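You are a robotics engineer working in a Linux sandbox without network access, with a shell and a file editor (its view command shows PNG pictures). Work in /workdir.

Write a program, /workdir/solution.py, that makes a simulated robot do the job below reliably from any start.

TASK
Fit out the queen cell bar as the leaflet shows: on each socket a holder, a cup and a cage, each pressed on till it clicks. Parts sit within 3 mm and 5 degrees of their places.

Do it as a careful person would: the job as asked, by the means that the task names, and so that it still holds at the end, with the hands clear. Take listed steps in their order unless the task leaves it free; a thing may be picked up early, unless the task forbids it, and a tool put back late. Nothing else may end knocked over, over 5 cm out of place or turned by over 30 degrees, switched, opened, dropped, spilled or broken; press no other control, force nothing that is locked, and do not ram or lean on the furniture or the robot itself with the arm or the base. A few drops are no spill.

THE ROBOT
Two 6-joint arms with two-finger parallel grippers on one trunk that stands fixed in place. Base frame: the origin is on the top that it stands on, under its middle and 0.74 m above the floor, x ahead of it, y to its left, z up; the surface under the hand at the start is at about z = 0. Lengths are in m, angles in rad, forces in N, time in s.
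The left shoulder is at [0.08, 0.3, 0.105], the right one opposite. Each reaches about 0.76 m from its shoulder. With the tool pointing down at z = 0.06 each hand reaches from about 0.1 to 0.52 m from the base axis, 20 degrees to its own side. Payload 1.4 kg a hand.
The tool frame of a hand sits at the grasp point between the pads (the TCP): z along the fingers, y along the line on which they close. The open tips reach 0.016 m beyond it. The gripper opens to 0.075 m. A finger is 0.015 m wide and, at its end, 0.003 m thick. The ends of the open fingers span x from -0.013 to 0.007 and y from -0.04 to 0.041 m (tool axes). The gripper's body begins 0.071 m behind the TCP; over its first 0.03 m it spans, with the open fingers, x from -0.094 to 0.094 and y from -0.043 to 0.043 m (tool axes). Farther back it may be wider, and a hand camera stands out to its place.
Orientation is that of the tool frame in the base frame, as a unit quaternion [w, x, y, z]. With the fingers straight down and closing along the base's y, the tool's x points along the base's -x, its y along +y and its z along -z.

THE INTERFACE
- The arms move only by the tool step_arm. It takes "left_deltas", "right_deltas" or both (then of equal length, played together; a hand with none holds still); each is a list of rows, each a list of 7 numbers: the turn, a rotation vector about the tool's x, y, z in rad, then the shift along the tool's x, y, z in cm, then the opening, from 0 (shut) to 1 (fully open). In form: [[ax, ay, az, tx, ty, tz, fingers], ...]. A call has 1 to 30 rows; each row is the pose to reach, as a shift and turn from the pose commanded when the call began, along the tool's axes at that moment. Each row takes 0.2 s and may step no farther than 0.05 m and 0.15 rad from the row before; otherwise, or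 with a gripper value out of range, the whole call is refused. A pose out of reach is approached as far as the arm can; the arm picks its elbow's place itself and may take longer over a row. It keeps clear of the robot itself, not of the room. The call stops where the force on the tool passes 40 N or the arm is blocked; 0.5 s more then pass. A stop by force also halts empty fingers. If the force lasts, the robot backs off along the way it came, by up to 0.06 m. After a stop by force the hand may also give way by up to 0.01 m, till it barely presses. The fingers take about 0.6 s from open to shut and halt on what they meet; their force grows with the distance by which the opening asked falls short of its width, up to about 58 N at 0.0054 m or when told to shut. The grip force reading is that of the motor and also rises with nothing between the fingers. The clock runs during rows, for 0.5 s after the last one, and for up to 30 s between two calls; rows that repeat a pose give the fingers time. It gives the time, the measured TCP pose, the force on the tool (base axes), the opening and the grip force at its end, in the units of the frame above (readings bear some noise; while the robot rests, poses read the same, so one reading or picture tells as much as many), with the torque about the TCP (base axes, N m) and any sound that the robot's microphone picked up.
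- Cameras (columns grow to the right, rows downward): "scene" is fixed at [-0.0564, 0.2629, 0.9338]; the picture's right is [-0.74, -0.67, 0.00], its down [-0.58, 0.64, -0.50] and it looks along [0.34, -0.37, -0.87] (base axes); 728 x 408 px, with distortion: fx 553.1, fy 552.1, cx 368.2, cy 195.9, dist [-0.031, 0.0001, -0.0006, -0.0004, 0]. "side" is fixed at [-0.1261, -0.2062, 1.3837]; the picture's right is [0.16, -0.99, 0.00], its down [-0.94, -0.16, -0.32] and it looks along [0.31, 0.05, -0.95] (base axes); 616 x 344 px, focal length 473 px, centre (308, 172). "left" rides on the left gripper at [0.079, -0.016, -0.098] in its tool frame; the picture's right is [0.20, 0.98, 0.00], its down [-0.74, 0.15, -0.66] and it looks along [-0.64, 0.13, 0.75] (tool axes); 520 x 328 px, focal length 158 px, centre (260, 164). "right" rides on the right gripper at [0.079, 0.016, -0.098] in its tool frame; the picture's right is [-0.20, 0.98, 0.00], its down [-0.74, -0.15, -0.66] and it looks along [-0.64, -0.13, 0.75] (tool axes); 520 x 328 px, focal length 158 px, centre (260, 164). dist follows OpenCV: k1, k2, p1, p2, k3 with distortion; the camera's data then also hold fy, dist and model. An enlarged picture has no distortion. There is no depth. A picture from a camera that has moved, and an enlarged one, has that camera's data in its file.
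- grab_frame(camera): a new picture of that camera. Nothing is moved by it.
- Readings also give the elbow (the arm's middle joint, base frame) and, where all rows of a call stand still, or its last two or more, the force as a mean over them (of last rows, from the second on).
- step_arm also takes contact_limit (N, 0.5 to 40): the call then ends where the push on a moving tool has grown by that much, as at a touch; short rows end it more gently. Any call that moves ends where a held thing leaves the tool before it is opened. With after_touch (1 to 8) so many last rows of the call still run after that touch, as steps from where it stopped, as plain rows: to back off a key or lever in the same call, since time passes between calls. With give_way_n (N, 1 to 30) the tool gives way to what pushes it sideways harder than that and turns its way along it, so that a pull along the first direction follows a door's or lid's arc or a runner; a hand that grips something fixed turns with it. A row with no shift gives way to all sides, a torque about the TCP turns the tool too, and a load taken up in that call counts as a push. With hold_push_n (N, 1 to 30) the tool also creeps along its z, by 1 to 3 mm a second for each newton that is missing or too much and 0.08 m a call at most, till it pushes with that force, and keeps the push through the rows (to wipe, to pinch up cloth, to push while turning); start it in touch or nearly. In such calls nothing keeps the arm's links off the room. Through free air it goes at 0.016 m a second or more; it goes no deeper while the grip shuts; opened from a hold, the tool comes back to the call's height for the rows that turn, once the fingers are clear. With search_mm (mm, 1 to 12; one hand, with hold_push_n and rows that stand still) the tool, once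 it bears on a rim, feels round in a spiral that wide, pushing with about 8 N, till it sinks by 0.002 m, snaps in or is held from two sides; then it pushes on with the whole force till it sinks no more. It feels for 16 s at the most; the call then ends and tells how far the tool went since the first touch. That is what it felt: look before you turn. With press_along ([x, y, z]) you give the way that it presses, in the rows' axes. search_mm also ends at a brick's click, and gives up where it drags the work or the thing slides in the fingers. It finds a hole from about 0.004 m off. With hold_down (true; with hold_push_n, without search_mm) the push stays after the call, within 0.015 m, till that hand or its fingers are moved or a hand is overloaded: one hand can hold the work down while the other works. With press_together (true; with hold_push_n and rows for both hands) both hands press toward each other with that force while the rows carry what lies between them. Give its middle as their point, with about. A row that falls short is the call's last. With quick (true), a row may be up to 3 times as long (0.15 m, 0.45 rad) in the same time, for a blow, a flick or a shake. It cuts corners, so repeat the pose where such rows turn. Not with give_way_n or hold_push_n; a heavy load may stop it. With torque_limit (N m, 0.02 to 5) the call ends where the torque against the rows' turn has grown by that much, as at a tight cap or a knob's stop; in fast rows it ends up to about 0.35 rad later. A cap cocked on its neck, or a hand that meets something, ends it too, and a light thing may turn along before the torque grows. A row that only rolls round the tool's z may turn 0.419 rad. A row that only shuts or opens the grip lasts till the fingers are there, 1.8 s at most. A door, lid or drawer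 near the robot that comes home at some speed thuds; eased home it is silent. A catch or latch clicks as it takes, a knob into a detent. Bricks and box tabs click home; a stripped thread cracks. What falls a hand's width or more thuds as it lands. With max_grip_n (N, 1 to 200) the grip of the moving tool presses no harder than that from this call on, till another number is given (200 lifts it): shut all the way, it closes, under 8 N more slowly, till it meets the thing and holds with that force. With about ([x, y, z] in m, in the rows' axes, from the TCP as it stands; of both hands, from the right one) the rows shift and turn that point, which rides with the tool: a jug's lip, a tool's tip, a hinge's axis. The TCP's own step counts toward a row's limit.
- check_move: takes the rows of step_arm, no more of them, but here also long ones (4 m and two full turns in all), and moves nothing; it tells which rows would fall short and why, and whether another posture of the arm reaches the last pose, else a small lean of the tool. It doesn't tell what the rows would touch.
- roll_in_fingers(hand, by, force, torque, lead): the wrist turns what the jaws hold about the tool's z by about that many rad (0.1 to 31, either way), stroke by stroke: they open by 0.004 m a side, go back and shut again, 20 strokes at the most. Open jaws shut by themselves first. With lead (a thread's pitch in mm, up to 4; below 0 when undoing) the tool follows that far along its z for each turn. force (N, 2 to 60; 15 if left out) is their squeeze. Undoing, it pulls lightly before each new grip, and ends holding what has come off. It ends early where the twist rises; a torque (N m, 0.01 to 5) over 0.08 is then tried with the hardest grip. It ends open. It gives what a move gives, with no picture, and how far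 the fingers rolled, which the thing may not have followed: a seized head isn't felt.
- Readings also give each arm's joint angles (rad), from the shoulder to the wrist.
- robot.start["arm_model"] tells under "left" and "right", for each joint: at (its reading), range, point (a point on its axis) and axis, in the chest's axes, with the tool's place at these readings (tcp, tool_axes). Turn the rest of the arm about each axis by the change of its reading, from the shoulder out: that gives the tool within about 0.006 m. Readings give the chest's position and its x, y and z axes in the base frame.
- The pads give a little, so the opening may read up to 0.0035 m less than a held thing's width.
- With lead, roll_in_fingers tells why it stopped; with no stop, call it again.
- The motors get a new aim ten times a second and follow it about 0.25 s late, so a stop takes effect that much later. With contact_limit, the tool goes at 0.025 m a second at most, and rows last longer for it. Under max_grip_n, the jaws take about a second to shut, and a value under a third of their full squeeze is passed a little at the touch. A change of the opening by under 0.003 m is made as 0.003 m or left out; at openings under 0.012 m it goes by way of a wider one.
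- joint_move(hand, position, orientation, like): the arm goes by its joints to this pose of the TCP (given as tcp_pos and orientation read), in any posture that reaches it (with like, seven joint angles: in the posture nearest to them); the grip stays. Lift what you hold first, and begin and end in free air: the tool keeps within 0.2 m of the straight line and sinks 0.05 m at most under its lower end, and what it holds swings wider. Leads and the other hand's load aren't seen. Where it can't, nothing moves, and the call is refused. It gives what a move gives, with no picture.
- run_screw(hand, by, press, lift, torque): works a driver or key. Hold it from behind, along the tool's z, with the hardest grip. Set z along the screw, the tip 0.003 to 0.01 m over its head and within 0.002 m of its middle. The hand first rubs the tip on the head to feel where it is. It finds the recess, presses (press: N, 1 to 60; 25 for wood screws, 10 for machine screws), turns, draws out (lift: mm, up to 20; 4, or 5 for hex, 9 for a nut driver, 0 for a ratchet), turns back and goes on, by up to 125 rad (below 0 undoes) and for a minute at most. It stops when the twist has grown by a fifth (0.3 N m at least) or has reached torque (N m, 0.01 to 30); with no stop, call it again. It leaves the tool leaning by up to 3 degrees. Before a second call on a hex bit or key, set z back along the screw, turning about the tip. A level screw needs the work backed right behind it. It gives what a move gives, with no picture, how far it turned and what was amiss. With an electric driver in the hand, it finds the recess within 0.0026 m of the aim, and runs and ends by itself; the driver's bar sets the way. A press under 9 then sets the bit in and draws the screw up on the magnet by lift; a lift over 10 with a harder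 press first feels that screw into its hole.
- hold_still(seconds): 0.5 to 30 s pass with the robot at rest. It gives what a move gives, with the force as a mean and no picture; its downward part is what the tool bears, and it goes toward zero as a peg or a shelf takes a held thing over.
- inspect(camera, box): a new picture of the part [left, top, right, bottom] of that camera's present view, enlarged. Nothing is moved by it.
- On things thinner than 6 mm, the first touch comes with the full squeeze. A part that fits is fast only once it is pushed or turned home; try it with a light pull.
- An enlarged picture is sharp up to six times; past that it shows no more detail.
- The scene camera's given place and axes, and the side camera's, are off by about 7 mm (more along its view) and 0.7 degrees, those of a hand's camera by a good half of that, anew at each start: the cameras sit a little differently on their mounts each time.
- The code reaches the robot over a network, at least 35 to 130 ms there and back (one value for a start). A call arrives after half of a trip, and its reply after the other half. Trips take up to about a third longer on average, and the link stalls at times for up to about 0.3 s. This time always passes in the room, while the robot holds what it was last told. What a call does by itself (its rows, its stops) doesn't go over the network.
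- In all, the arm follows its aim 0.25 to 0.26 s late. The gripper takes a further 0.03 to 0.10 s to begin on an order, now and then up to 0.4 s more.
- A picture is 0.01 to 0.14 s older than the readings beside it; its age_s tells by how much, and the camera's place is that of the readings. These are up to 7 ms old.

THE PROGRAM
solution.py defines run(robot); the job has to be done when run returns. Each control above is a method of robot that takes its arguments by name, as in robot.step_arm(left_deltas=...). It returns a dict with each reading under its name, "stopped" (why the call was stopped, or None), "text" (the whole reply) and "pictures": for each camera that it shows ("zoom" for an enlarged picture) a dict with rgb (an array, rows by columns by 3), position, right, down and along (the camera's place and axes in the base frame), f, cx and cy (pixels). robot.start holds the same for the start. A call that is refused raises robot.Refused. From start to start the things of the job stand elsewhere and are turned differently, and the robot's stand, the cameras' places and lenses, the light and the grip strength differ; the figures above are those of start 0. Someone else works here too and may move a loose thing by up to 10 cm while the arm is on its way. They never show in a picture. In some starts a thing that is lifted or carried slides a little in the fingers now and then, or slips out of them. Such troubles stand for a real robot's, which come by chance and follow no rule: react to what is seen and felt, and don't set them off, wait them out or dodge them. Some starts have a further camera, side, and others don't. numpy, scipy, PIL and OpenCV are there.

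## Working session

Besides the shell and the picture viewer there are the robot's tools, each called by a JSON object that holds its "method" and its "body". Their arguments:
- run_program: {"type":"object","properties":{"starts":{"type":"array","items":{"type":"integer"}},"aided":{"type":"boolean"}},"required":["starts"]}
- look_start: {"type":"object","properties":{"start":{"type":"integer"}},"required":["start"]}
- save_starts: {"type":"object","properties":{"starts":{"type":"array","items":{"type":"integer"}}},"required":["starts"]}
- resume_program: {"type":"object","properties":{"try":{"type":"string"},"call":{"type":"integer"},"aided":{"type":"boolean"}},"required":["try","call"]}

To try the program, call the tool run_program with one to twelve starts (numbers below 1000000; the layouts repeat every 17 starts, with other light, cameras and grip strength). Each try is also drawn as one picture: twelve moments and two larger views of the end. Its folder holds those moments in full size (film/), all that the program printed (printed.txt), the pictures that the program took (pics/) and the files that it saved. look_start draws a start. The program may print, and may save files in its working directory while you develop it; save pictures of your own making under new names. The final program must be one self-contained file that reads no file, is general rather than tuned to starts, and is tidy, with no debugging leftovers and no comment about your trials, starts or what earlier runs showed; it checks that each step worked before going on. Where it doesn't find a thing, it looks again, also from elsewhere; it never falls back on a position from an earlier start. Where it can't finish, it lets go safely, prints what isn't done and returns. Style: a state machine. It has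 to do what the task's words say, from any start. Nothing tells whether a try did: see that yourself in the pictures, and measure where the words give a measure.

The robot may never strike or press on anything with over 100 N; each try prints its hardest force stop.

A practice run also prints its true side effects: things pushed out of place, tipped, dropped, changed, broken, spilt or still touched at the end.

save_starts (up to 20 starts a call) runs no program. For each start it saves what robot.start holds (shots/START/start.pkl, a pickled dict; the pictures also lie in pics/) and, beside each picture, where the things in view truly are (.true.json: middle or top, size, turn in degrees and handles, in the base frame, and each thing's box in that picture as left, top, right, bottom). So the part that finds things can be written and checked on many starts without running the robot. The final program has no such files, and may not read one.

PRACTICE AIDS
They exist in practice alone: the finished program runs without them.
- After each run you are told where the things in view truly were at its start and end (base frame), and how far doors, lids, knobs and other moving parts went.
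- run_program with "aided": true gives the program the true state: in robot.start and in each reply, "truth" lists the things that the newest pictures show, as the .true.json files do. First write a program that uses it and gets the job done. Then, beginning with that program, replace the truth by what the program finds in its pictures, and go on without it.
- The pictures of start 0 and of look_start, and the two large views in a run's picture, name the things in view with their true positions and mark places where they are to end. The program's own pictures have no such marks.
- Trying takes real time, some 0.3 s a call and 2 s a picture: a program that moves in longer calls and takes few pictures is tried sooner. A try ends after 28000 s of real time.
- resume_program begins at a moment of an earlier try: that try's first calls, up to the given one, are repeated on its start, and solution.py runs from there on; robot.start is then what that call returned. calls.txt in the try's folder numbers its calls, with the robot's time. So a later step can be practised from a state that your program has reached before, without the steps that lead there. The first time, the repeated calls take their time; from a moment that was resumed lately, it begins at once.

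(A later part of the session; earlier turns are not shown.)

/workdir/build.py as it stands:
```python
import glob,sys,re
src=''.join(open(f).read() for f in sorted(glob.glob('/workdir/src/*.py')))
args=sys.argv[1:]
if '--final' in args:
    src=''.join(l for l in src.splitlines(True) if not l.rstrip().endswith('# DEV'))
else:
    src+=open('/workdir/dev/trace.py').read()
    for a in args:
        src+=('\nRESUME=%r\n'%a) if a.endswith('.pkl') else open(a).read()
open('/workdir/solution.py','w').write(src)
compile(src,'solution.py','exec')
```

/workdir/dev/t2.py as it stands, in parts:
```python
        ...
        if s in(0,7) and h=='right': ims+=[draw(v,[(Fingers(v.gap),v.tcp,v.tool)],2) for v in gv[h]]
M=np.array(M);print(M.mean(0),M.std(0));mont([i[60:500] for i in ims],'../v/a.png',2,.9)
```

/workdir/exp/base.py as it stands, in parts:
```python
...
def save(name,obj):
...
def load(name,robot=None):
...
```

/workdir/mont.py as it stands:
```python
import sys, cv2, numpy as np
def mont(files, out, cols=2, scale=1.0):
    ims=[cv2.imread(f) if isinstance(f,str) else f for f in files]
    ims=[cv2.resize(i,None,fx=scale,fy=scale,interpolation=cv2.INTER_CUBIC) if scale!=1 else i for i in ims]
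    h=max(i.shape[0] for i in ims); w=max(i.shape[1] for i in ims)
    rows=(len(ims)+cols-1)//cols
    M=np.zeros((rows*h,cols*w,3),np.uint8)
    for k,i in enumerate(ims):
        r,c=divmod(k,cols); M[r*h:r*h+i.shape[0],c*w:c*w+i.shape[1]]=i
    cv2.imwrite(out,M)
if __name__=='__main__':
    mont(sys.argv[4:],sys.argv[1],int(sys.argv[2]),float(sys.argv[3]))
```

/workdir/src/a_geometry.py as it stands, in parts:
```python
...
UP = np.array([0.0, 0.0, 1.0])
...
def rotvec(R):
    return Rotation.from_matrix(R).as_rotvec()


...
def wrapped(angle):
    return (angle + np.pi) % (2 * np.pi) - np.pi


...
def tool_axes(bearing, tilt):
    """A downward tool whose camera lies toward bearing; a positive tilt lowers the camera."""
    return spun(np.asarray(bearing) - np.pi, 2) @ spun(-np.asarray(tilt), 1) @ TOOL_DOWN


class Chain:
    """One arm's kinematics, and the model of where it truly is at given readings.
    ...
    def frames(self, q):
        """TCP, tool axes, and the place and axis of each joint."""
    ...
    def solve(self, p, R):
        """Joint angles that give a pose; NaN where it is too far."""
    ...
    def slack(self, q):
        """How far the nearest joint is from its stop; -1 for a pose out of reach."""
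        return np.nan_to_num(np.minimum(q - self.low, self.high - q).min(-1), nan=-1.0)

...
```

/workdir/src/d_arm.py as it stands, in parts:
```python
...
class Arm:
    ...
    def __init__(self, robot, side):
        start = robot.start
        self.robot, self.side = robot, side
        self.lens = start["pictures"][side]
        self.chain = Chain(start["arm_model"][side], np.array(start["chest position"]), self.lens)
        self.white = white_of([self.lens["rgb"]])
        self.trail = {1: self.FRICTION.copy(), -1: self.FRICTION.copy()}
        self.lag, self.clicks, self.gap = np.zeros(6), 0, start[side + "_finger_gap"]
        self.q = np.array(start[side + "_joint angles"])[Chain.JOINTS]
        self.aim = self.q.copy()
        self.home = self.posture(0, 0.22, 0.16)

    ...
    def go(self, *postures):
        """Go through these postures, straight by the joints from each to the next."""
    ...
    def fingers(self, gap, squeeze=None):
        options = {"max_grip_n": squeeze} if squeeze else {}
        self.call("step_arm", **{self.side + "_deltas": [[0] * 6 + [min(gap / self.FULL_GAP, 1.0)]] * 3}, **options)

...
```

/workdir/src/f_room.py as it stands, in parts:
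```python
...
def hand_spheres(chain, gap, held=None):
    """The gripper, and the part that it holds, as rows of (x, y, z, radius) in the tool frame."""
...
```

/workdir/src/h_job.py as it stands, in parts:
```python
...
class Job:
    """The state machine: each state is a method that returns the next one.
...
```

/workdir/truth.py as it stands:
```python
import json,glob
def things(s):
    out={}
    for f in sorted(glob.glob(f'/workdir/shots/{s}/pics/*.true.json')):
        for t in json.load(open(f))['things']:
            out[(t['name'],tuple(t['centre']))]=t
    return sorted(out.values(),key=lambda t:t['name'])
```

View /workdir/start0/pics/000_scene.png

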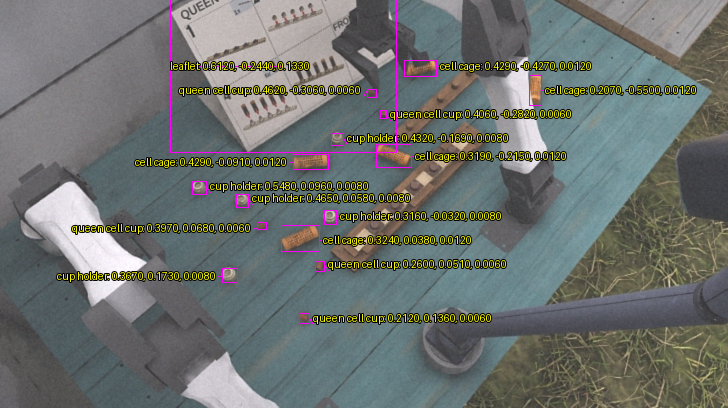

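```bash
cd /workdir/dev; python3 pics.py 12_7 290 1615 1650 15_7 303 12_7 284 1644 1694 1642 1608 -r c3
```

```text
(no output)
```

View /workdir/v/a.png

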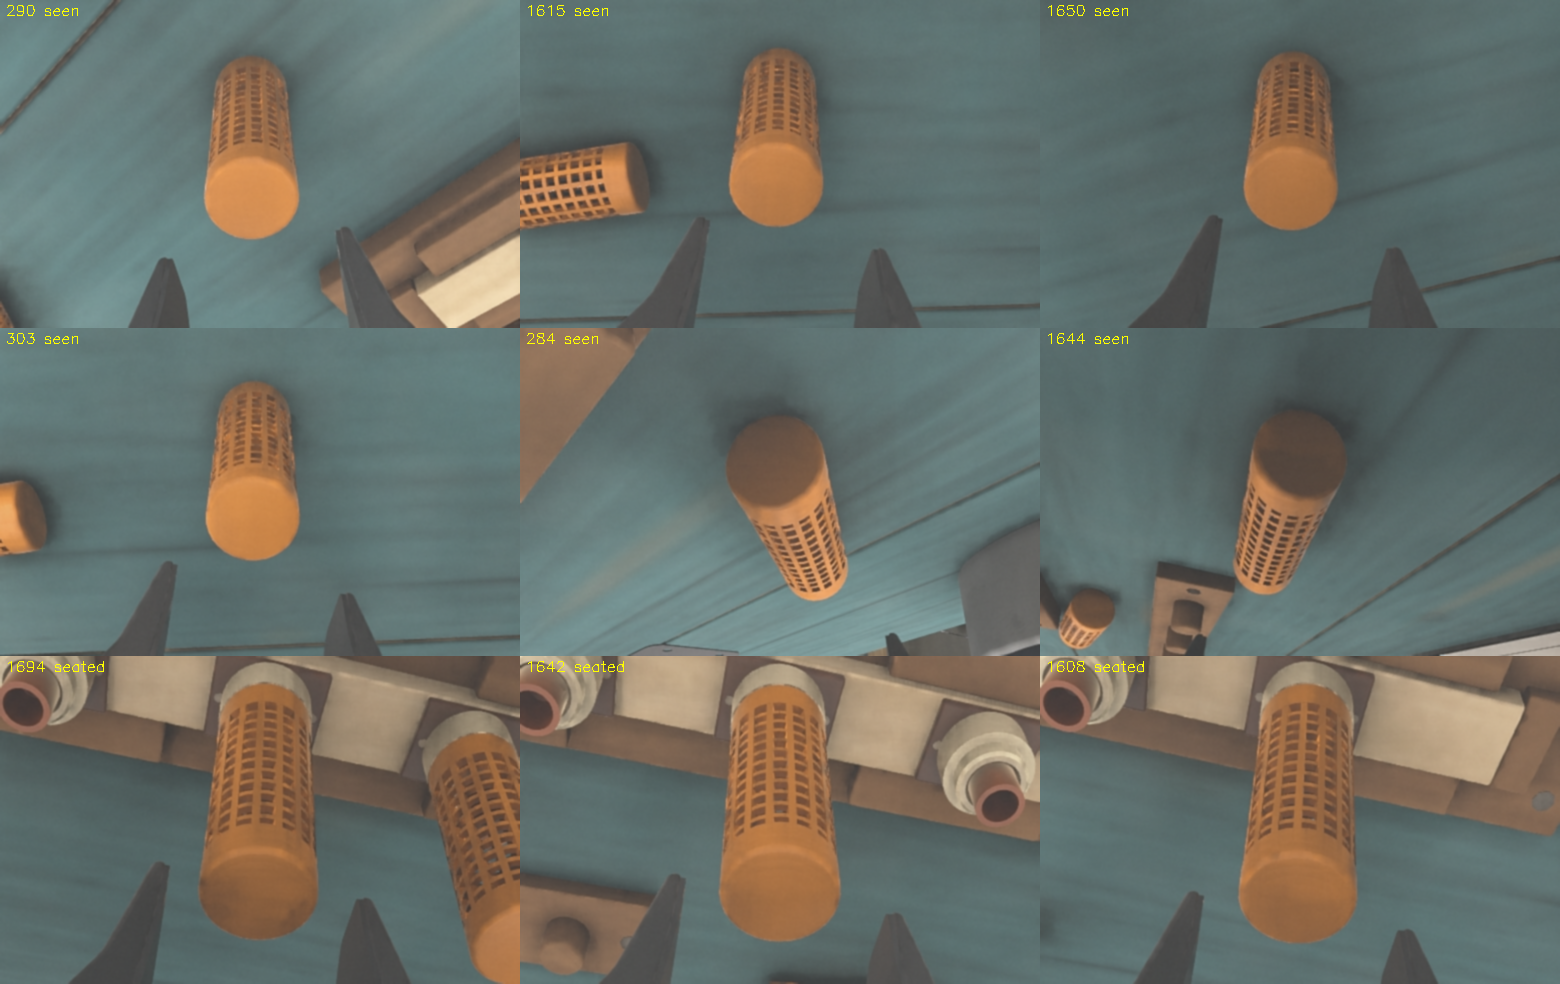

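```bash
cd /workdir
cat exp/c1.py; head -c 5000 runs/013_start1/printed.txt; ls runs/013_start1
```

```text
def check(arm, poses):
    "poses: list of nominal (p,R)"
    p0, R0, _, _ = arm.chain.frames(arm.aim)
    rows = [list(rotvec(R0.T @ R)) + list(R0.T @ (p - p0) * 100) + [0.5] for p, R in poses]
    try: return arm.robot.check_move(**{arm.side + '_deltas': [[float(x) for x in r] for r in rows]})
    except arm.robot.Refused as e: return dict(text='REF ' + str(e))
def run(robot):
    job = Job(robot)
    for a in job.arms: a.go(a.home)
    r, l = job.arms
    for arm, p, b, t in ((r, (166, -232, 19), 315, 0), (r, (166, -232, 19), 255, 0), (l, (76, 11, 21), 120, 0), (l, (76, 11, 21), 90, 0), (l, (138, -197, 24), 135, 30), (r, (300, -200, -30), 180, 0)):
        for dz in (45, 20, 0, -10):
            t0 = time.time()
            rep = check(arm, [((np.array(p) + [0, 0, dz]) / 1e3, tool_axes(np.radians(b), np.radians(t)))])
            trace(arm.side, p, b, t, dz, rep['text'][:400], list(rep)[:8], time.time() - t0)
calls.txt
film
film.png
log.txt
pics
printed.txt
solution.py
```

```bash
cd /workdir; cut -c1-420 runs/013_start1/log.txt
```

```text
right (166, -232, 19) 315 0 45 right hand would fall short: row 1 (row 1: the arm would meet the robot's body; short by 0.003 m and 0.052 rad; no clear posture reaches the last pose from here; it does with the tool turned by [-0.262, 0.0, 0.0] rad about the base axes) ['stopped', 'text', 'right hand would fall short', 'pictures'] 0.1033
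right (166, -232, 19) 315 0 20 right hand would fall short: row 1 (row 1: the arm would meet the robot's body; short by 0.015 m and 0.192 rad; no clear posture reaches the last pose from here; it does with the tool turned by [-0.262, 0.0, 0.0] rad about the base axes) ['stopped', 'text', 'right hand would fall short', 'pictures'] 0.1041
right (166, -232, 19) 315 0 0 right hand would fall short: row 1 (row 1: the arm would meet the robot's body; short by 0.017 m and 0.209 rad; no clear posture reaches the last pose from here; it does with the tool turned by [-0.192, 0.192, 0.0] rad about the base axes) ['stopped', 'text', 'right hand would fall short', 'pictures'] 0.1036
right (166, -232, 19) 315 0 -10 right hand would fall short: row 1 (row 1: the arm would meet the robot's body; short by 0.02 m and 0.227 rad; no clear posture reaches the last pose from here; it does with the tool turned by [0.0, 0.262, 0.0] rad about the base axes) ['stopped', 'text', 'right hand would fall short', 'pictures'] 0.0967
right (166, -232, 19) 255 0 45 every row is in reach ['stopped', 'text', 'every row is in reach', 'pictures'] 0.0809
right (166, -232, 19) 255 0 20 every row is in reach ['stopped', 'text', 'every row is in reach', 'pictures'] 0.0822
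right (166, -232, 19) 255 0 0 right hand would fall short: row 1 (row 1: the arm would meet the robot's body; short by 0.029 m and 0.192 rad; no clear posture reaches the last pose from here; it does with the tool turned by [-0.122, 0.227, 0.0] rad about the base axes) ['stopped', 'text', 'right hand would fall short', 'pictures'] 0.0952
right (166, -232, 19) 255 0 -10 right hand would fall short: row 1 (row 1: the arm would meet the robot's body; short by 0.041 m and 0.262 rad; no clear posture reaches the last pose from here; it does with the tool turned by [-0.122, 0.227, 0.0] rad about the base axes) ['stopped', 'text', 'right hand would fall short', 'pictures'] 0.0913
left (76, 11, 21) 120 0 45 left hand would fall short: row 1 (row 1: the arm would meet the robot's body; short by 0.005 m and 0.017 rad; no clear posture reaches the last pose from here; it does with the tool turned by [-0.14, 0.227, 0.0] rad about the base axes) ['stopped', 'text', 'left hand would fall short', 'pictures'] 0.0851
left (76, 11, 21) 120 0 20 left hand would fall short: row 1 (row 1: the arm would meet the robot's body; short by 0.028 m and 0.087 rad; no clear posture reaches the last pose from here) ['stopped', 'text', 'left hand would fall short', 'pictures'] 0.0984
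left (76, 11, 21) 120 0 0 left hand would fall short: row 1 (row 1: the arm would meet the robot's body; short by 0.033 m and 0.087 rad; no clear posture reaches the last pose from here) ['stopped', 'text', 'left hand would fall short', 'pictures'] 0.0936
left (76, 11, 21) 120 0 -10 left hand would fall short: row 1 (row 1: the arm would meet the robot's body; short by 0.037 m and 0.105 rad; no clear posture reaches the last pose from here) ['stopped', 'text', 'left hand would fall short', 'pictures'] 0.4017
left (76, 11, 21) 90 0 45 left hand would fall short: row 1 (row 1: the arm would meet the robot's body; short by 0.013 m and 0.052 rad; no clear posture reaches the last pose from here) ['stopped', 'text', 'left hand would fall short', 'pictures'] 0.0975
left (76, 11, 21) 90 0 20 left hand would fall short: row 1 (row 1: the arm would meet the robot's body; short by 0.032 m and 0.122 rad; no clear posture reaches the last pose from here) ['stopped', 'text', 'left hand would fall short', 'pictures'] 0.0942
left (76, 11, 21) 90 0 0 left hand would fall short: row 1 (row 1: the arm would meet the robot's body; short by 0.038 m and 0.157 rad; no clear posture reaches the last pose from here) ['stopped', 'text', 'left hand would fall short', 'pictures'] 0.0985
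left (76, 11, 21) 90 0 -10 left hand would fall short: row 1 (row 1: the arm would meet the robot's body; short by 0.042 m and 0.175 rad; no clear posture reaches the last pose from here) ['stopped', 'text', 'left hand would fall short', 'pictures'] 0.0987
left (138, -197, 24) 135 30 45 every row is in reach ['stopped', 'text', 'every row is in reach', 'pictures'] 0.0733
left (138, -197, 24) 135 30 20 left hand would fall short: row 1 (row 1: the arm would meet the robot's body; short by 0.014 m and 0.017 rad; no clear posture reaches the last pose from here) ['stopped', 'text', 'left hand would fall short', 'pictures'] 0.1031
left (138, -197, 24) 135 30 0 left hand would fall short: row 1 (row 1: the arm would meet the robot's body; short by 0.026 m and 0.052 rad; no clear posture reaches the last pose from here) ['stopped', 'text', 'left hand would fall short', 'pictures'] 0.1017
left (138, -197, 24) 135 30 -10 left hand would fall short: row 1 (row 1: the arm would meet the robot's body; short by 0.031 m and 0.052 rad; no clear posture reaches the last pose from here; it does with the tool turned by [-0.314, 0.314, -0.262] rad about the base axes) ['stopped', 'text', 'left hand would fall short', 'pictures'] 0.0996
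right (300, -200, -30) 180 0 45 every row is in reach ['stopped', 'text', 'every row is in reach', 'pictures'] 0.0770
right (300, -200, -30) 180 0 20 every row is in reach ['stopped', 'text', 'every row is in reach', 'pictures'] 0.0651
right (300, -200, -30) 180 0 0 every row is in reach ['stopped', 'text', 'every row is in reach', 'pictures'] 0.0734
right (300, -200, -30) 180 0 -10 every row is in reach ['stopped', 'text', 'every row is in reach', 'pictures'] 0.0744
```

```bash
cd /workdir; cat > exp/c2.py <<'E'

def check(arm, poses):
    p0, R0, _, _ = arm.chain.frames(arm.aim)
    rows = [list(rotvec(R0.T @ R)) + list(R0.T @ (p - p0) * 100) + [0.5] for p, R in poses]
    try: return arm.robot.check_move(**{arm.side + '_deltas': [[float(x) for x in r] for r in rows]})
    except arm.robot.Refused as e: return dict(text='REF ' + str(e))
def run(robot):
    job = Job(robot)
    for a in job.arms: a.go(a.home); a.fingers(0.035)
    rng = np.random.default_rng(int(robot.start['right_tcp_pos'][2] * 1e5)); out = []; t0 = time.time()
    while time.time() - t0 < 420:
        arm = job.arms[len(out) % 2]
        p = rng.uniform([0.05, -0.55, 0.0], [0.27, 0.55, 0.15])
        R = tool_axes(rng.uniform(0, 2 * np.pi), rng.uniform(-0.9, 0.8) * rng.integers(2))
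        q = arm.chain.solve(p, R)
        if arm.chain.slack(q) < 0.02: continue
        out.append((arm.side, q, p, R, check(arm, [(p, R)])['text']))
    pickle.dump((out, robot.start, [a.aim for a in job.arms]), open('checks.pkl', 'wb'))
E
python3 build.py exp/c2.py
```

```text
(no output)
```

{"method": "run_program", "body": {"starts": [1,3], "aided": true}}

```text
start 1: the program ran to its end; ended at 348 s after 5052 calls; force stops 0; side effects: none; picture: runs/016_start1/film.png
truly, at the start (base frame, m): cup holder middle [0.233, 0.193, 0.008], turned 73.0 degrees; queen cell cup middle [0.394, 0.077, 0.006], turned -86.0 degrees; cell cage middle [0.284, -0.376, 0.012], turned -176.0 degrees; cup holder middle [0.285, 0.069, 0.008], turned -167.0 degrees; queen cell cup middle [0.523, 0.11, 0.006], turned -114.0 degrees; cell cage middle [0.325, -0.029, 0.012], turned -27.0 degrees; cup holder middle [0.317, -0.156, 0.008], turned -135.0 degrees; queen cell cup middle [0.41, -0.119, 0.006], turned 104.0 degrees; cell cage middle [0.417, -0.4, 0.012], turned 41.0 degrees; cup holder middle [0.346, 0.067, 0.008], turned -73.0 degrees; queen cell cup middle [0.275, -0.175, 0.006], turned -142.0 degrees; cell cage middle [0.286, -0.296, 0.033], turned -75.0 degrees; cup holder middle [0.454, -0.12, 0.008], turned 99.0 degrees; queen cell cup middle [0.397, -0.169, 0.006], turned 179.0 degrees; cell cage middle [0.284, -0.242, 0.011], turned -167.0 degrees; leaflet middle [0.601, -0.235, 0.133], turned -96.0 degrees
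truly, at the end (base frame, m): cup holder middle [0.233, 0.193, 0.008], turned 73.0 degrees; queen cell cup middle [0.394, 0.077, 0.006], turned -86.0 degrees; cell cage middle [0.284, -0.376, 0.012], turned -176.0 degrees; cup holder middle [0.285, 0.069, 0.008], turned -167.0 degrees; queen cell cup middle [0.523, 0.11, 0.006], turned -114.0 degrees; cell cage middle [0.325, -0.029, 0.012], turned -27.0 degrees; cup holder middle [0.317, -0.156, 0.008], turned -135.0 degrees; queen cell cup middle [0.41, -0.119, 0.006], turned 104.0 degrees; cell cage middle [0.417, -0.4, 0.012], turned 41.0 degrees; cup holder middle [0.346, 0.067, 0.008], turned -73.0 degrees; queen cell cup middle [0.275, -0.175, 0.006], turned -142.0 degrees; cell cage middle [0.286, -0.296, 0.033], turned -75.0 degrees; cup holder middle [0.454, -0.12, 0.008], turned 99.0 degrees; queen cell cup middle [0.397, -0.169, 0.006], turned 179.0 degrees; cell cage middle [0.284, -0.242, 0.011], turned -167.0 degrees; cell bar middle [0.235, -0.18, 0.024], turned -90.0 degrees

start 3: the program ran to its end; ended at 354 s after 5129 calls; force stops 0; side effects: none; picture: runs/016_start3/film.png
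truly, at the start (base frame, m): cup holder middle [0.245, -0.131, 0.008], turned -51.0 degrees; queen cell cup middle [0.267, 0.168, 0.006], turned -71.0 degrees; cell cage middle [0.32, -0.283, 0.012], turned 78.0 degrees; cup holder middle [0.098, 0.095, 0.008], turned 142.0 degrees; queen cell cup middle [0.324, 0.047, 0.006], turned -163.0 degrees; cell cage middle [0.239, -0.062, 0.012], turned -91.0 degrees; cup holder middle [0.345, 0.005, 0.008], turned 62.0 degrees; queen cell cup middle [0.283, 0.001, 0.006], turned 133.0 degrees; cell cage middle [0.195, -0.383, 0.011], turned -32.0 degrees; cup holder middle [0.221, 0.136, 0.008], turned 175.0 degrees; queen cell cup middle [0.334, -0.364, 0.006], turned -117.0 degrees; cell cage middle [0.119, -0.488, 0.012], turned 138.0 degrees; cup holder middle [0.271, -0.177, 0.008], turned -172.0 degrees; queen cell cup middle [0.323, 0.169, 0.006], turned -37.0 degrees; cell cage middle [0.12, -0.586, 0.012], turned 168.0 degrees; enamel mug middle [0.56, 0.27, 0.04], turned -60.0 degrees
truly, at the end (base frame, m): cup holder middle [0.245, -0.131, 0.008], turned -51.0 degrees; queen cell cup middle [0.267, 0.168, 0.006], turned -71.0 degrees; cell cage middle [0.32, -0.283, 0.012], turned 78.0 degrees; cup holder middle [0.098, 0.095, 0.008], turned 142.0 degrees; queen cell cup middle [0.324, 0.047, 0.006], turned -163.0 degrees; cell cage middle [0.239, -0.062, 0.012], turned -91.0 degrees; cup holder middle [0.345, 0.005, 0.008], turned 62.0 degrees; queen cell cup middle [0.283, 0.001, 0.006], turned 133.0 degrees; cell cage middle [0.195, -0.383, 0.011], turned -32.0 degrees; cup holder middle [0.221, 0.136, 0.008], turned 175.0 degrees; queen cell cup middle [0.334, -0.364, 0.006], turned -117.0 degrees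; cell cage middle [0.119, -0.488, 0.012], turned 138.0 degrees; cup holder middle [0.271, -0.177, 0.008], turned -172.0 degrees; queen cell cup middle [0.323, 0.169, 0.006], turned -37.0 degrees; cell cage middle [0.12, -0.586, 0.012], turned 168.0 degrees; cell bar middle [0.135, -0.23, 0.024], turned -90.0 degrees
```

```bash
cd /workdir/dev; cat > t22.py <<'E'
from common import *
import re
from collections import Counter
rows=[]
for s in (1,3):
    out,start,aims=pickle.load(open(f'../runs/016_start{s}/checks.pkl','rb'))
    print(s,start['chest position'],start['chest axes'])
    ch={h:Chain(start['arm_model'][h],np.array(start['chest position']),start['pictures'][h]) for h in('right','left')}
    C=Counter()
    for side,q,p,R,t in out:
        k=re.sub(r'[-0-9.]+','#',t);k=re.sub(r'(right|left) ','',k);C[k[:230]]+=1
        rows.append((s,side,q,p,R,t))
    for k,v in C.most_common(12): print(v,k)
pickle.dump(rows,open('checks.pkl','wb'))
E
python3 t22.py
```

```text
1 [-0.0, 0.0003, 0.1052] [[1.0, 0.0, 0.0], [0.0, 1.0, 0.0], [0.0, 0.0, 1.0]]
3910 every row is in reach
466 hand would fall short: row # (row #: the arm would meet the robot's body; short by # m and # rad; no clear posture reaches the last pose from here)
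333 hand would fall short: row # (row #: the arm would meet the robot's body; short by # m and # rad; no clear posture reaches the last pose from here; it does with the tool turned by [#, #, #] rad about the base axes)
163 hand would fall short: row # (row #: joint # at its end (# is at the shoulder); short by # m and # rad; another posture of the arm reaches the last pose)
53 hand would fall short: row # (row #: joint # at its end (# is at the shoulder); short by # m and # rad; no clear posture reaches the last pose from here; it does with the tool turned by [#, #, #] rad about the base axes)
48 hand would fall short: row # (row #: the arm would meet the robot's body; short by # m and # rad; another posture of the arm reaches the last pose)
24 hand would fall short: row # (row #: the arm would meet the other arm; short by # m and # rad; no clear posture reaches the last pose from here; it does with the tool turned by [#, #, #] rad about the base axes)
24 hand would fall short: row # (row #: joint # at its end (# is at the shoulder); short by # m and # rad; no clear posture reaches the last pose from here)
18 hand would fall short: row # (row #: joint #, # at its end (# is at the shoulder); short by # m and # rad; another posture of the arm reaches the last pose)
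5 hand would fall short: row # (row #: the arm would meet the other arm; short by # m and # rad; no clear posture reaches the last pose from here)
2 hand would fall short: row # (row #: joint #, # at its end (# is at the shoulder); short by # m and # rad; no clear posture reaches the last pose from here)
3 [0.0001, -0.0, 0.105] [[1.0, 0.0, 0.0], [0.0, 1.0, 0.0], [0.0, 0.0, 1.0]]
4034 every row is in reach
402 hand would fall short: row # (row #: the arm would meet the robot's body; short by # m and # rad; no clear posture reaches the last pose from here)
357 hand would fall short: row # (row #: the arm would meet the robot's body; short by # m and # rad; no clear posture reaches the last pose from here; it does with the tool turned by [#, #, #] rad about the base axes)
158 hand would fall short: row # (row #: joint # at its end (# is at the shoulder); short by # m and # rad; another posture of the arm reaches the last pose)
59 hand would fall short: row # (row #: the arm would meet the robot's body; short by # m and # rad; another posture of the arm reaches the last pose)
40 hand would fall short: row # (row #: joint # at its end (# is at the shoulder); short by # m and # rad; no clear posture reaches the last pose from here; it does with the tool turned by [#, #, #] rad about the base axes)
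31 hand would fall short: row # (row #: the arm would meet the other arm; short by # m and # rad; no clear posture reaches the last pose from here; it does with the tool turned by [#, #, #] rad about the base axes)
19 hand would fall short: row # (row #: joint # at its end (# is at the shoulder); short by # m and # rad; no clear posture reaches the last pose from here)
12 hand would fall short: row # (row #: joint #, # at its end (# is at the shoulder); short by # m and # rad; another posture of the arm reaches the last pose)
5 hand would fall short: row # (row #: the arm would meet the other arm; short by # m and # rad; no clear posture reaches the last pose from here)
3 hand would fall short: row # (row #: joint #, # at its end (# is at the shoulder); short by # m and # rad; no clear posture reaches the last pose from here; it does with the tool turned by [#, #, #] rad about the base axes)
2 hand would fall short: row # (row #: the arm can't take that pose from this posture; short by # m and # rad; no clear posture reaches the last pose from here; it does with the tool turned by [#, #, #] rad about the base axes)
```

```bash
cd /workdir/dev; python3 -c "import matplotlib; print(matplotlib.__version__)"; cat > t23.py <<'E'
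from common import *
rows=pickle.load(open('checks.pkl','rb'))
ims=[]
for side in('right','left'):
  for what in ('tcp','wrist','cam'):
    im=np.full((400,1300,3),255,np.uint8)
    for s,h,q,p,R,t in rows:
        if h!=side: continue
        bad="no clear" in t and "robot's body" in t
        if not bad and 'in reach' not in t: continue
        x={'tcp':p,'wrist':p+R@[-.044,0,-.1],'cam':p+R@[.087,0,-.107]}[what]
        cv2.circle(im,(int(650-x[1]*1e3),int(330-x[0]*1e3)),2 if bad else 1,(0,0,255) if bad else (0,160,0),-1)
    for c in((.06,.3),(.06,-.3),(-.012,0)): cv2.circle(im,(int(650-c[1]*1e3),int(330-c[0]*1e3)),40,(0,0,0),1)
    cv2.putText(im,side+' '+what,(5,15),0,.5,(0,0,0),1);ims.append(im)
cv2.imwrite('../v/a.png',cv2.resize(np.hstack([np.vstack(ims[:3]),np.vstack(ims[3:])]),None,fx=.7,fy=.7,interpolation=cv2.INTER_AREA))
E
python3 t23.py
```

```text
Traceback (most recent call last):
  File "<string>", line 1, in <module>
    import matplotlib; print(matplotlib.__version__)
    ^^^^^^^^^^^^^^^^^
ModuleNotFoundError: No module named 'matplotlib'
```

View /workdir/v/a.png

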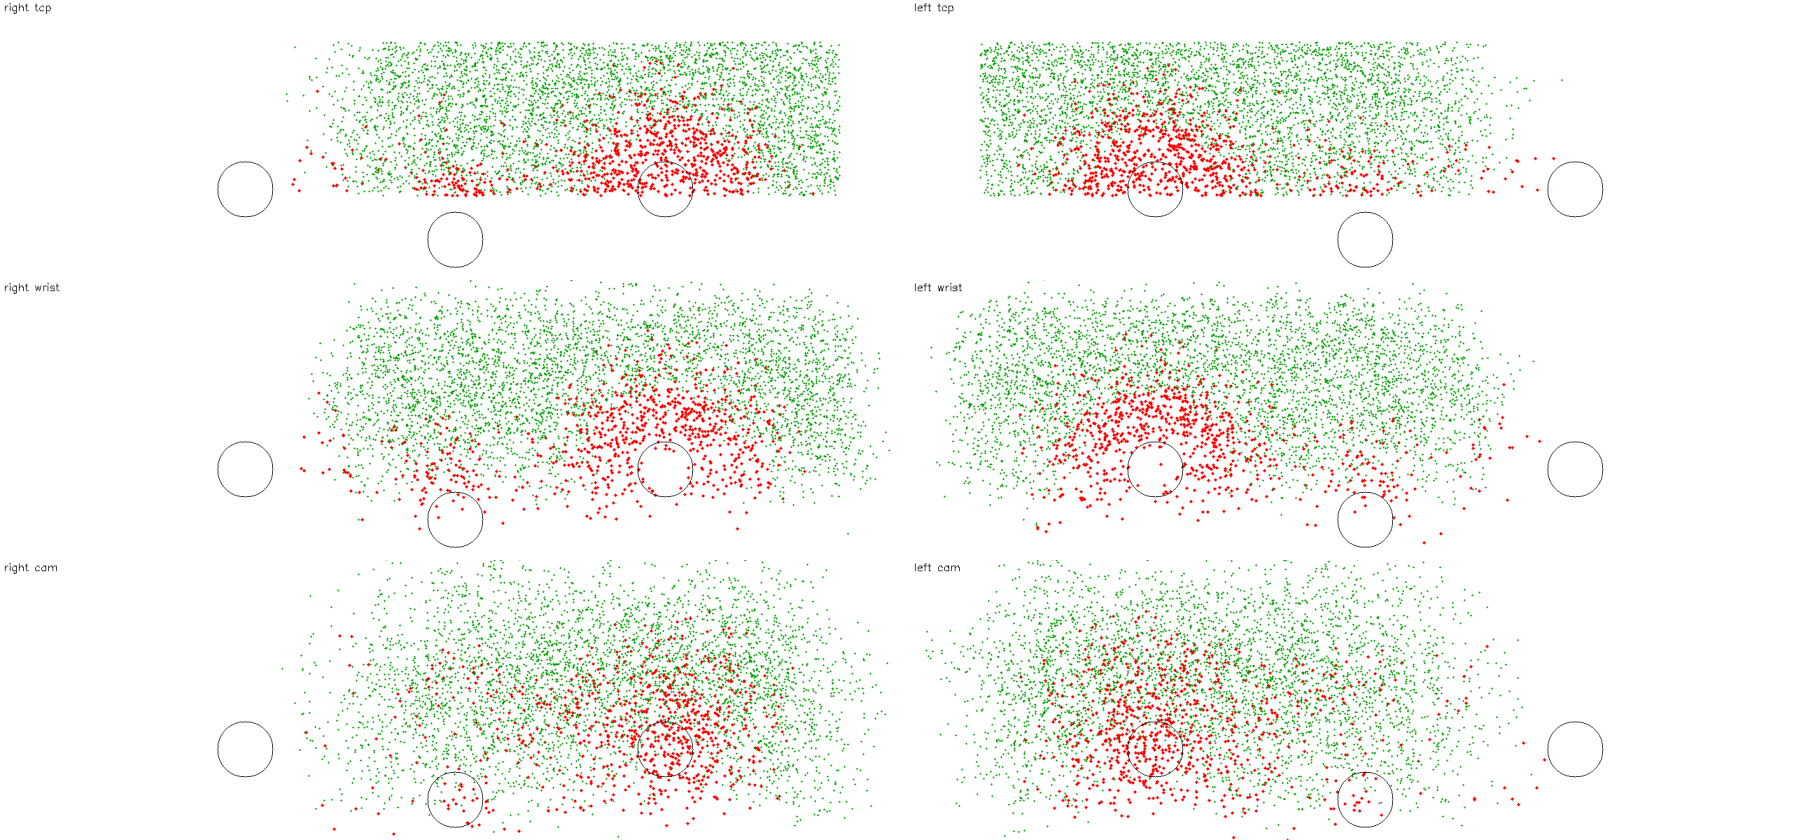

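```bash
cd /workdir/dev; cat > t24.py <<'E'
from common import *
from scipy.optimize import minimize
rows=pickle.load(open('checks.pkl','rb'))
out,start,aims=pickle.load(open(f'../runs/016_start1/checks.pkl','rb'))
ch={h:Chain(start['arm_model'][h],np.array(start['chest position']),start['pictures'][h]) for h in('right','left')}
P=[];Rm=[];J=[];Y=[];Q=[]
for s,h,q,p,R,t in rows:
    bad="no clear" in t and "robot's body" in t
    if not bad and 'in reach' not in t: continue
    pp,RR,pl,_=ch[h].frames(q)
    if h=='left':
        M=np.diag([1,-1,1.]);pp=M@pp;RR=M@RR@M;pl=pl@M
    P.append(pp);Rm.append(RR);J.append(pl);Y.append(bad);Q.append(q)
P,Rm,J,Y,Q=map(np.array,(P,Rm,J,Y,Q));print(len(Y),Y.sum(),ch['right'].base,J[0])
np.savez('checks.npz',P=P,R=Rm,J=J,Y=Y,Q=Q)
S=hand_spheres(ch['right'],.035)
pts=P[:,None]+S[:,:3]@Rm.swapaxes(1,2)
def seg(p,a,b):
    u=b-a;t=np.clip(((p-a)*u).sum(-1,keepdims=True)/(u*u).sum(-1,keepdims=True),0,1);return np.linalg.norm(p-a-t*u,axis=-1)
def box(p,c,h):
    d=np.abs(p-c)-h;return np.linalg.norm(np.maximum(d,0),axis=-1)+np.minimum(d.max(-1),0)
D={'base':(seg(pts,np.array([.06,-.3,0]),np.array([.06,-.3,.08]))-S[:,3]).min(1),
 'upper':(seg(pts,J[:,1:2],J[:,2:3])-S[:,3]).min(1),
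 'mast':(seg(pts,np.array([-.012,0,0]),np.array([-.012,0,.8]))-S[:,3]).min(1),
 'beam':(seg(pts,np.array([0,-.3,.1]),np.array([0,.3,.1]))-S[:,3]).min(1),
 'obase':(seg(pts,np.array([.06,.3,0]),np.array([.06,.3,.08]))-S[:,3]).min(1)}
for k,d in D.items():
    print(k,'free min pct',np.percentile(d[~Y],[0,.1,.5,2])*1e3)
lim={k:np.percentile(d[~Y],.3) for k,d in D.items()}
m=np.min([D[k]-lim[k] for k in D],0)
print('unexplained',(m[Y]>0).sum(),np.percentile(m[Y],[50,80,90,95,99,100])*1e3)
E
python3 t24.py
```

```text
9502 1558 [ 0.06 -0.3   0.  ] [[ 0.06 -0.3   0.  ]
 [ 0.07 -0.32  0.11]
 [ 0.1  -0.35  0.37]
 [ 0.24 -0.55  0.3 ]
 [ 0.24 -0.55  0.23]
 [ 0.24 -0.55  0.23]]
base free min pct [48.51 59.87 67.24 75.77]
upper free min pct [21.6  28.3  34.26 45.96]
mast free min pct [-20.02   1.12  11.57  30.26]
beam free min pct [-20.77 -11.79  -3.43  13.67]
obase free min pct [ 43.34  71.62  89.79 117.48]
unexplained 270 [-18.64  -1.36   6.71  15.94  32.63  56.7 ]
```

```bash
cd /workdir/dev; cat > t25.py <<'E'
import numpy as np
from scipy.optimize import minimize
np.set_printoptions(precision=1,suppress=True,linewidth=200)
d=np.load('checks.npz');P,R,J,Y=d['P']*1e3,d['R'],d['J']*1e3,d['Y']
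def seg(p,a,b):
    u=b-a;t=np.clip(((p-a)*u).sum(-1,keepdims=True)/(u*u).sum(-1,keepdims=True),0,1);return np.linalg.norm(p-a-t*u,axis=-1)
def box(p,c,h):
    d=np.abs(p-c)-h;return np.linalg.norm(np.maximum(d,0),axis=-1)+np.minimum(d.max(-1),0)
H0=np.array([[0,0,0,20],[-30,0,-40,40],[-44,0,-90,45],[-80,0,-75,40],[-10,0,-75,40],[87,17,-107,25],[-44,0,-140,40],[-44,0,-190,40],[-44,30,-75,30],[-44,-30,-75,30]],float)
B0=np.array([70,40,30,35,-12,25,0,40,15,30,280,30,30.])
def dist(x,sel=slice(None),parts=False):
    H=x[:H0.size].reshape(-1,4);b=x[H0.size:];p,Rr,j=P[sel],R[sel],J[sel]
    pts=p[:,None]+H[:,:3]@Rr.swapaxes(1,2)
    ap=pts.copy();ap[...,1]=-np.abs(ap[...,1])
    D=np.stack([seg(ap,np.array([60,-300,0.]),np.array([60,-300,b[0]]))-b[1],
       np.linalg.norm(pts-j[:,1:2],axis=-1)-b[2],
       seg(pts,j[:,1:2],j[:,2:3])-b[3],
       seg(pts,np.array([b[4],0,0.]),np.array([b[4],0,800.]))-b[5],
       box(pts,np.array([b[6],0,b[7]]),np.array([b[8],b[10],b[9]]))-b[11]],-1)-H[:,3:4]
    return D if parts else D.reshape(len(p),-1)
x=np.r_[H0.ravel(),B0];x0=x.copy()
for T in (8,4,2,1):
    m=dist(x).min(1);sel=np.flatnonzero((np.abs(m)<25+6*T)|((m<0)!=Y))
    def f(x):
        D=dist(x,sel);mn=D.min(1,keepdims=True);m=mn[:,0]-T*.5*np.log(np.exp(-(D-mn)/(T*.5)).sum(1))
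        z=np.where(Y[sel],m,-m)/T
        return np.log1p(np.logaddexp(0,z)).sum()+((x-x0)**2).sum()/30**2*.5
    x=minimize(f,x,method='L-BFGS-B',options=dict(maxiter=60,eps=1e-3)).x
    m=dist(x).min(1);print(T,len(sel),'false free',((m>0)&Y).sum(),'false bad',((m<0)&~Y).sum(),'bad with m>5,10,20',[((m>k)&Y).sum() for k in(5,10,20)])
print(x[:H0.size].reshape(-1,4));print(x[H0.size:])
D=dist(x,parts=True)[Y];k=D.reshape(len(D),-1).argmin(1);print(np.bincount(k,minlength=50).reshape(10,5))
np.save('selfx.npy',x)
E
time python3 t25.py
```

```text
8 5942 false free 225 false bad 76 bad with m>5,10,20 [np.int64(133), np.int64(86), np.int64(30)]
4 3522 false free 162 false bad 104 bad with m>5,10,20 [np.int64(89), np.int64(58), np.int64(17)]
2 2827 false free 138 false bad 107 bad with m>5,10,20 [np.int64(81), np.int64(55), np.int64(17)]
1 2423 false free 130 false bad 106 bad with m>5,10,20 [np.int64(81), np.int64(52), np.int64(17)]
[[  -1.6   13.    -0.2   22.8]
 [ -10.6   -7.8  -17.3   33.9]
 [ -69.4  -17.8  -65.1   35.4]
 [ -68.9   17.6  -61.3   37.1]
 [   1.    11.3  -73.6   42.5]
 [  79.2   19.6 -110.3   30.1]
 [ -38.6    3.6 -149.    39.1]
 [ -29.8  -23.9 -185.2   39. ]
 [ -53.6   24.7  -93.8   33.6]
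 [ -18.5  -55.9  -82.7   15.7]]
[ 56.5  66.   38.5  28.7 -20.7   7.    4.   34.8  23.7  19.  280.   -0.7  30. ]
[[137  22   0   0  25]
 [206  42   0   0  10]
 [ 54  43   0   6  11]
 [ 67  46   0  33 100]
 [ 90 140   0   2  15]
 [ 48 109 133  36  20]
 [  0   1   0   2   2]
 [  0   1   0   5   0]
 [  9  17   0   7  12]
 [ 39  67   1   0   0]]
real	5m15.360s
user	5m3.958s
sys	0m30.680s
```

```bash
cd /workdir/dev; cat > t26.py <<'E'
from common import *
rows=pickle.load(open('checks.pkl','rb'))
for own in (1,0):
  L=[]
  for s,h,q,p,R,t in rows:
    sg=-1 if h=='right' else 1
    b=np.array([.06,.3*sg*(1 if own else -1)])
    r=np.linalg.norm(p[:2]-b)
    if r<.105 and 'in reach' in t or (r<.105 and 'another posture' in t):
        y=R[:,1];bb=np.cross(UP,y);out=np.arctan2(*(p[:2]-b)[::-1])
        L.append((r*1e3,p[2]*1e3,np.degrees(wrapped(np.arctan2(bb[1],bb[0])-out)),-np.degrees(np.arcsin(R[2,0])),np.degrees(out),'in reach' in t))
  L=np.array(sorted(L));print('own',own,len(L));print(np.rint(L[:45]).astype(int).tolist())
E
python3 t26.py
```

```text
own 1 130
[[69, 27, 155, -38, -21, 1], [74, 135, 174, 33, 40, 0], [75, 72, 159, -25, -32, 1], [76, 12, -152, -42, 12, 1], [81, 68, 158, 0, 30, 1], [82, 113, 154, 34, 41, 1], [83, 126, -172, 0, 10, 1], [84, 135, -167, 35, 14, 1], [84, 120, 140, -7, -6, 1], [85, 49, -167, -46, -35, 1], [85, 119, 150, 0, -69, 1], [85, 70, 128, -25, -1, 1], [85, 122, 172, 0, 36, 1], [86, 115, -172, 0, 77, 1], [86, 47, -146, -8, 34, 1], [86, 64, -146, 0, -29, 1], [87, 136, -128, 14, -40, 1], [88, 149, 162, 19, 46, 1], [88, 93, -145, 0, -10, 1], [88, 143, 177, 15, 80, 1], [89, 35, -133, -37, 11, 1], [89, 112, 175, 0, -21, 1], [89, 122, -114, 0, -7, 1], [89, 94, -145, -32, 53, 1], [89, 121, -131, 0, 87, 0], [89, 85, -119, -23, -10, 1], [90, 67, 140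, -51, 34, 0], [91, 121, 105, 0, 61, 1], [91, 92, 143, 0, -9, 1], [91, 55, -123, -33, -48, 1], [91, 106, -156, 7, 71, 1], [91, 63, 136, -13, 26, 1], [92, 123, -145, 15, -46, 1], [92, 119, -120, 0, 40, 1], [92, 100, 148, 0, 30, 1], [92, 98, 121, 0, 41, 1], [92, 72, 162, -35, 13, 1], [93, 133, -167, 0, 58, 1], [93, 85, 138, 0, 11, 1], [93, 117, -113, 0, 86, 0], [93, 103, -124, 0, -94, 0], [93, 49, 149, 0, 55, 1], [93, 97, 137, 0, 74, 1], [93, 24, -146, 0, -2, 1], [93, 131, -142, 0, 14, 1]]
own 0 3
[[85, 80, -123, -23, 92, 0], [89, 106, -142, -39, -75, 1], [96, 117, 126, -43, 73, 1]]
```

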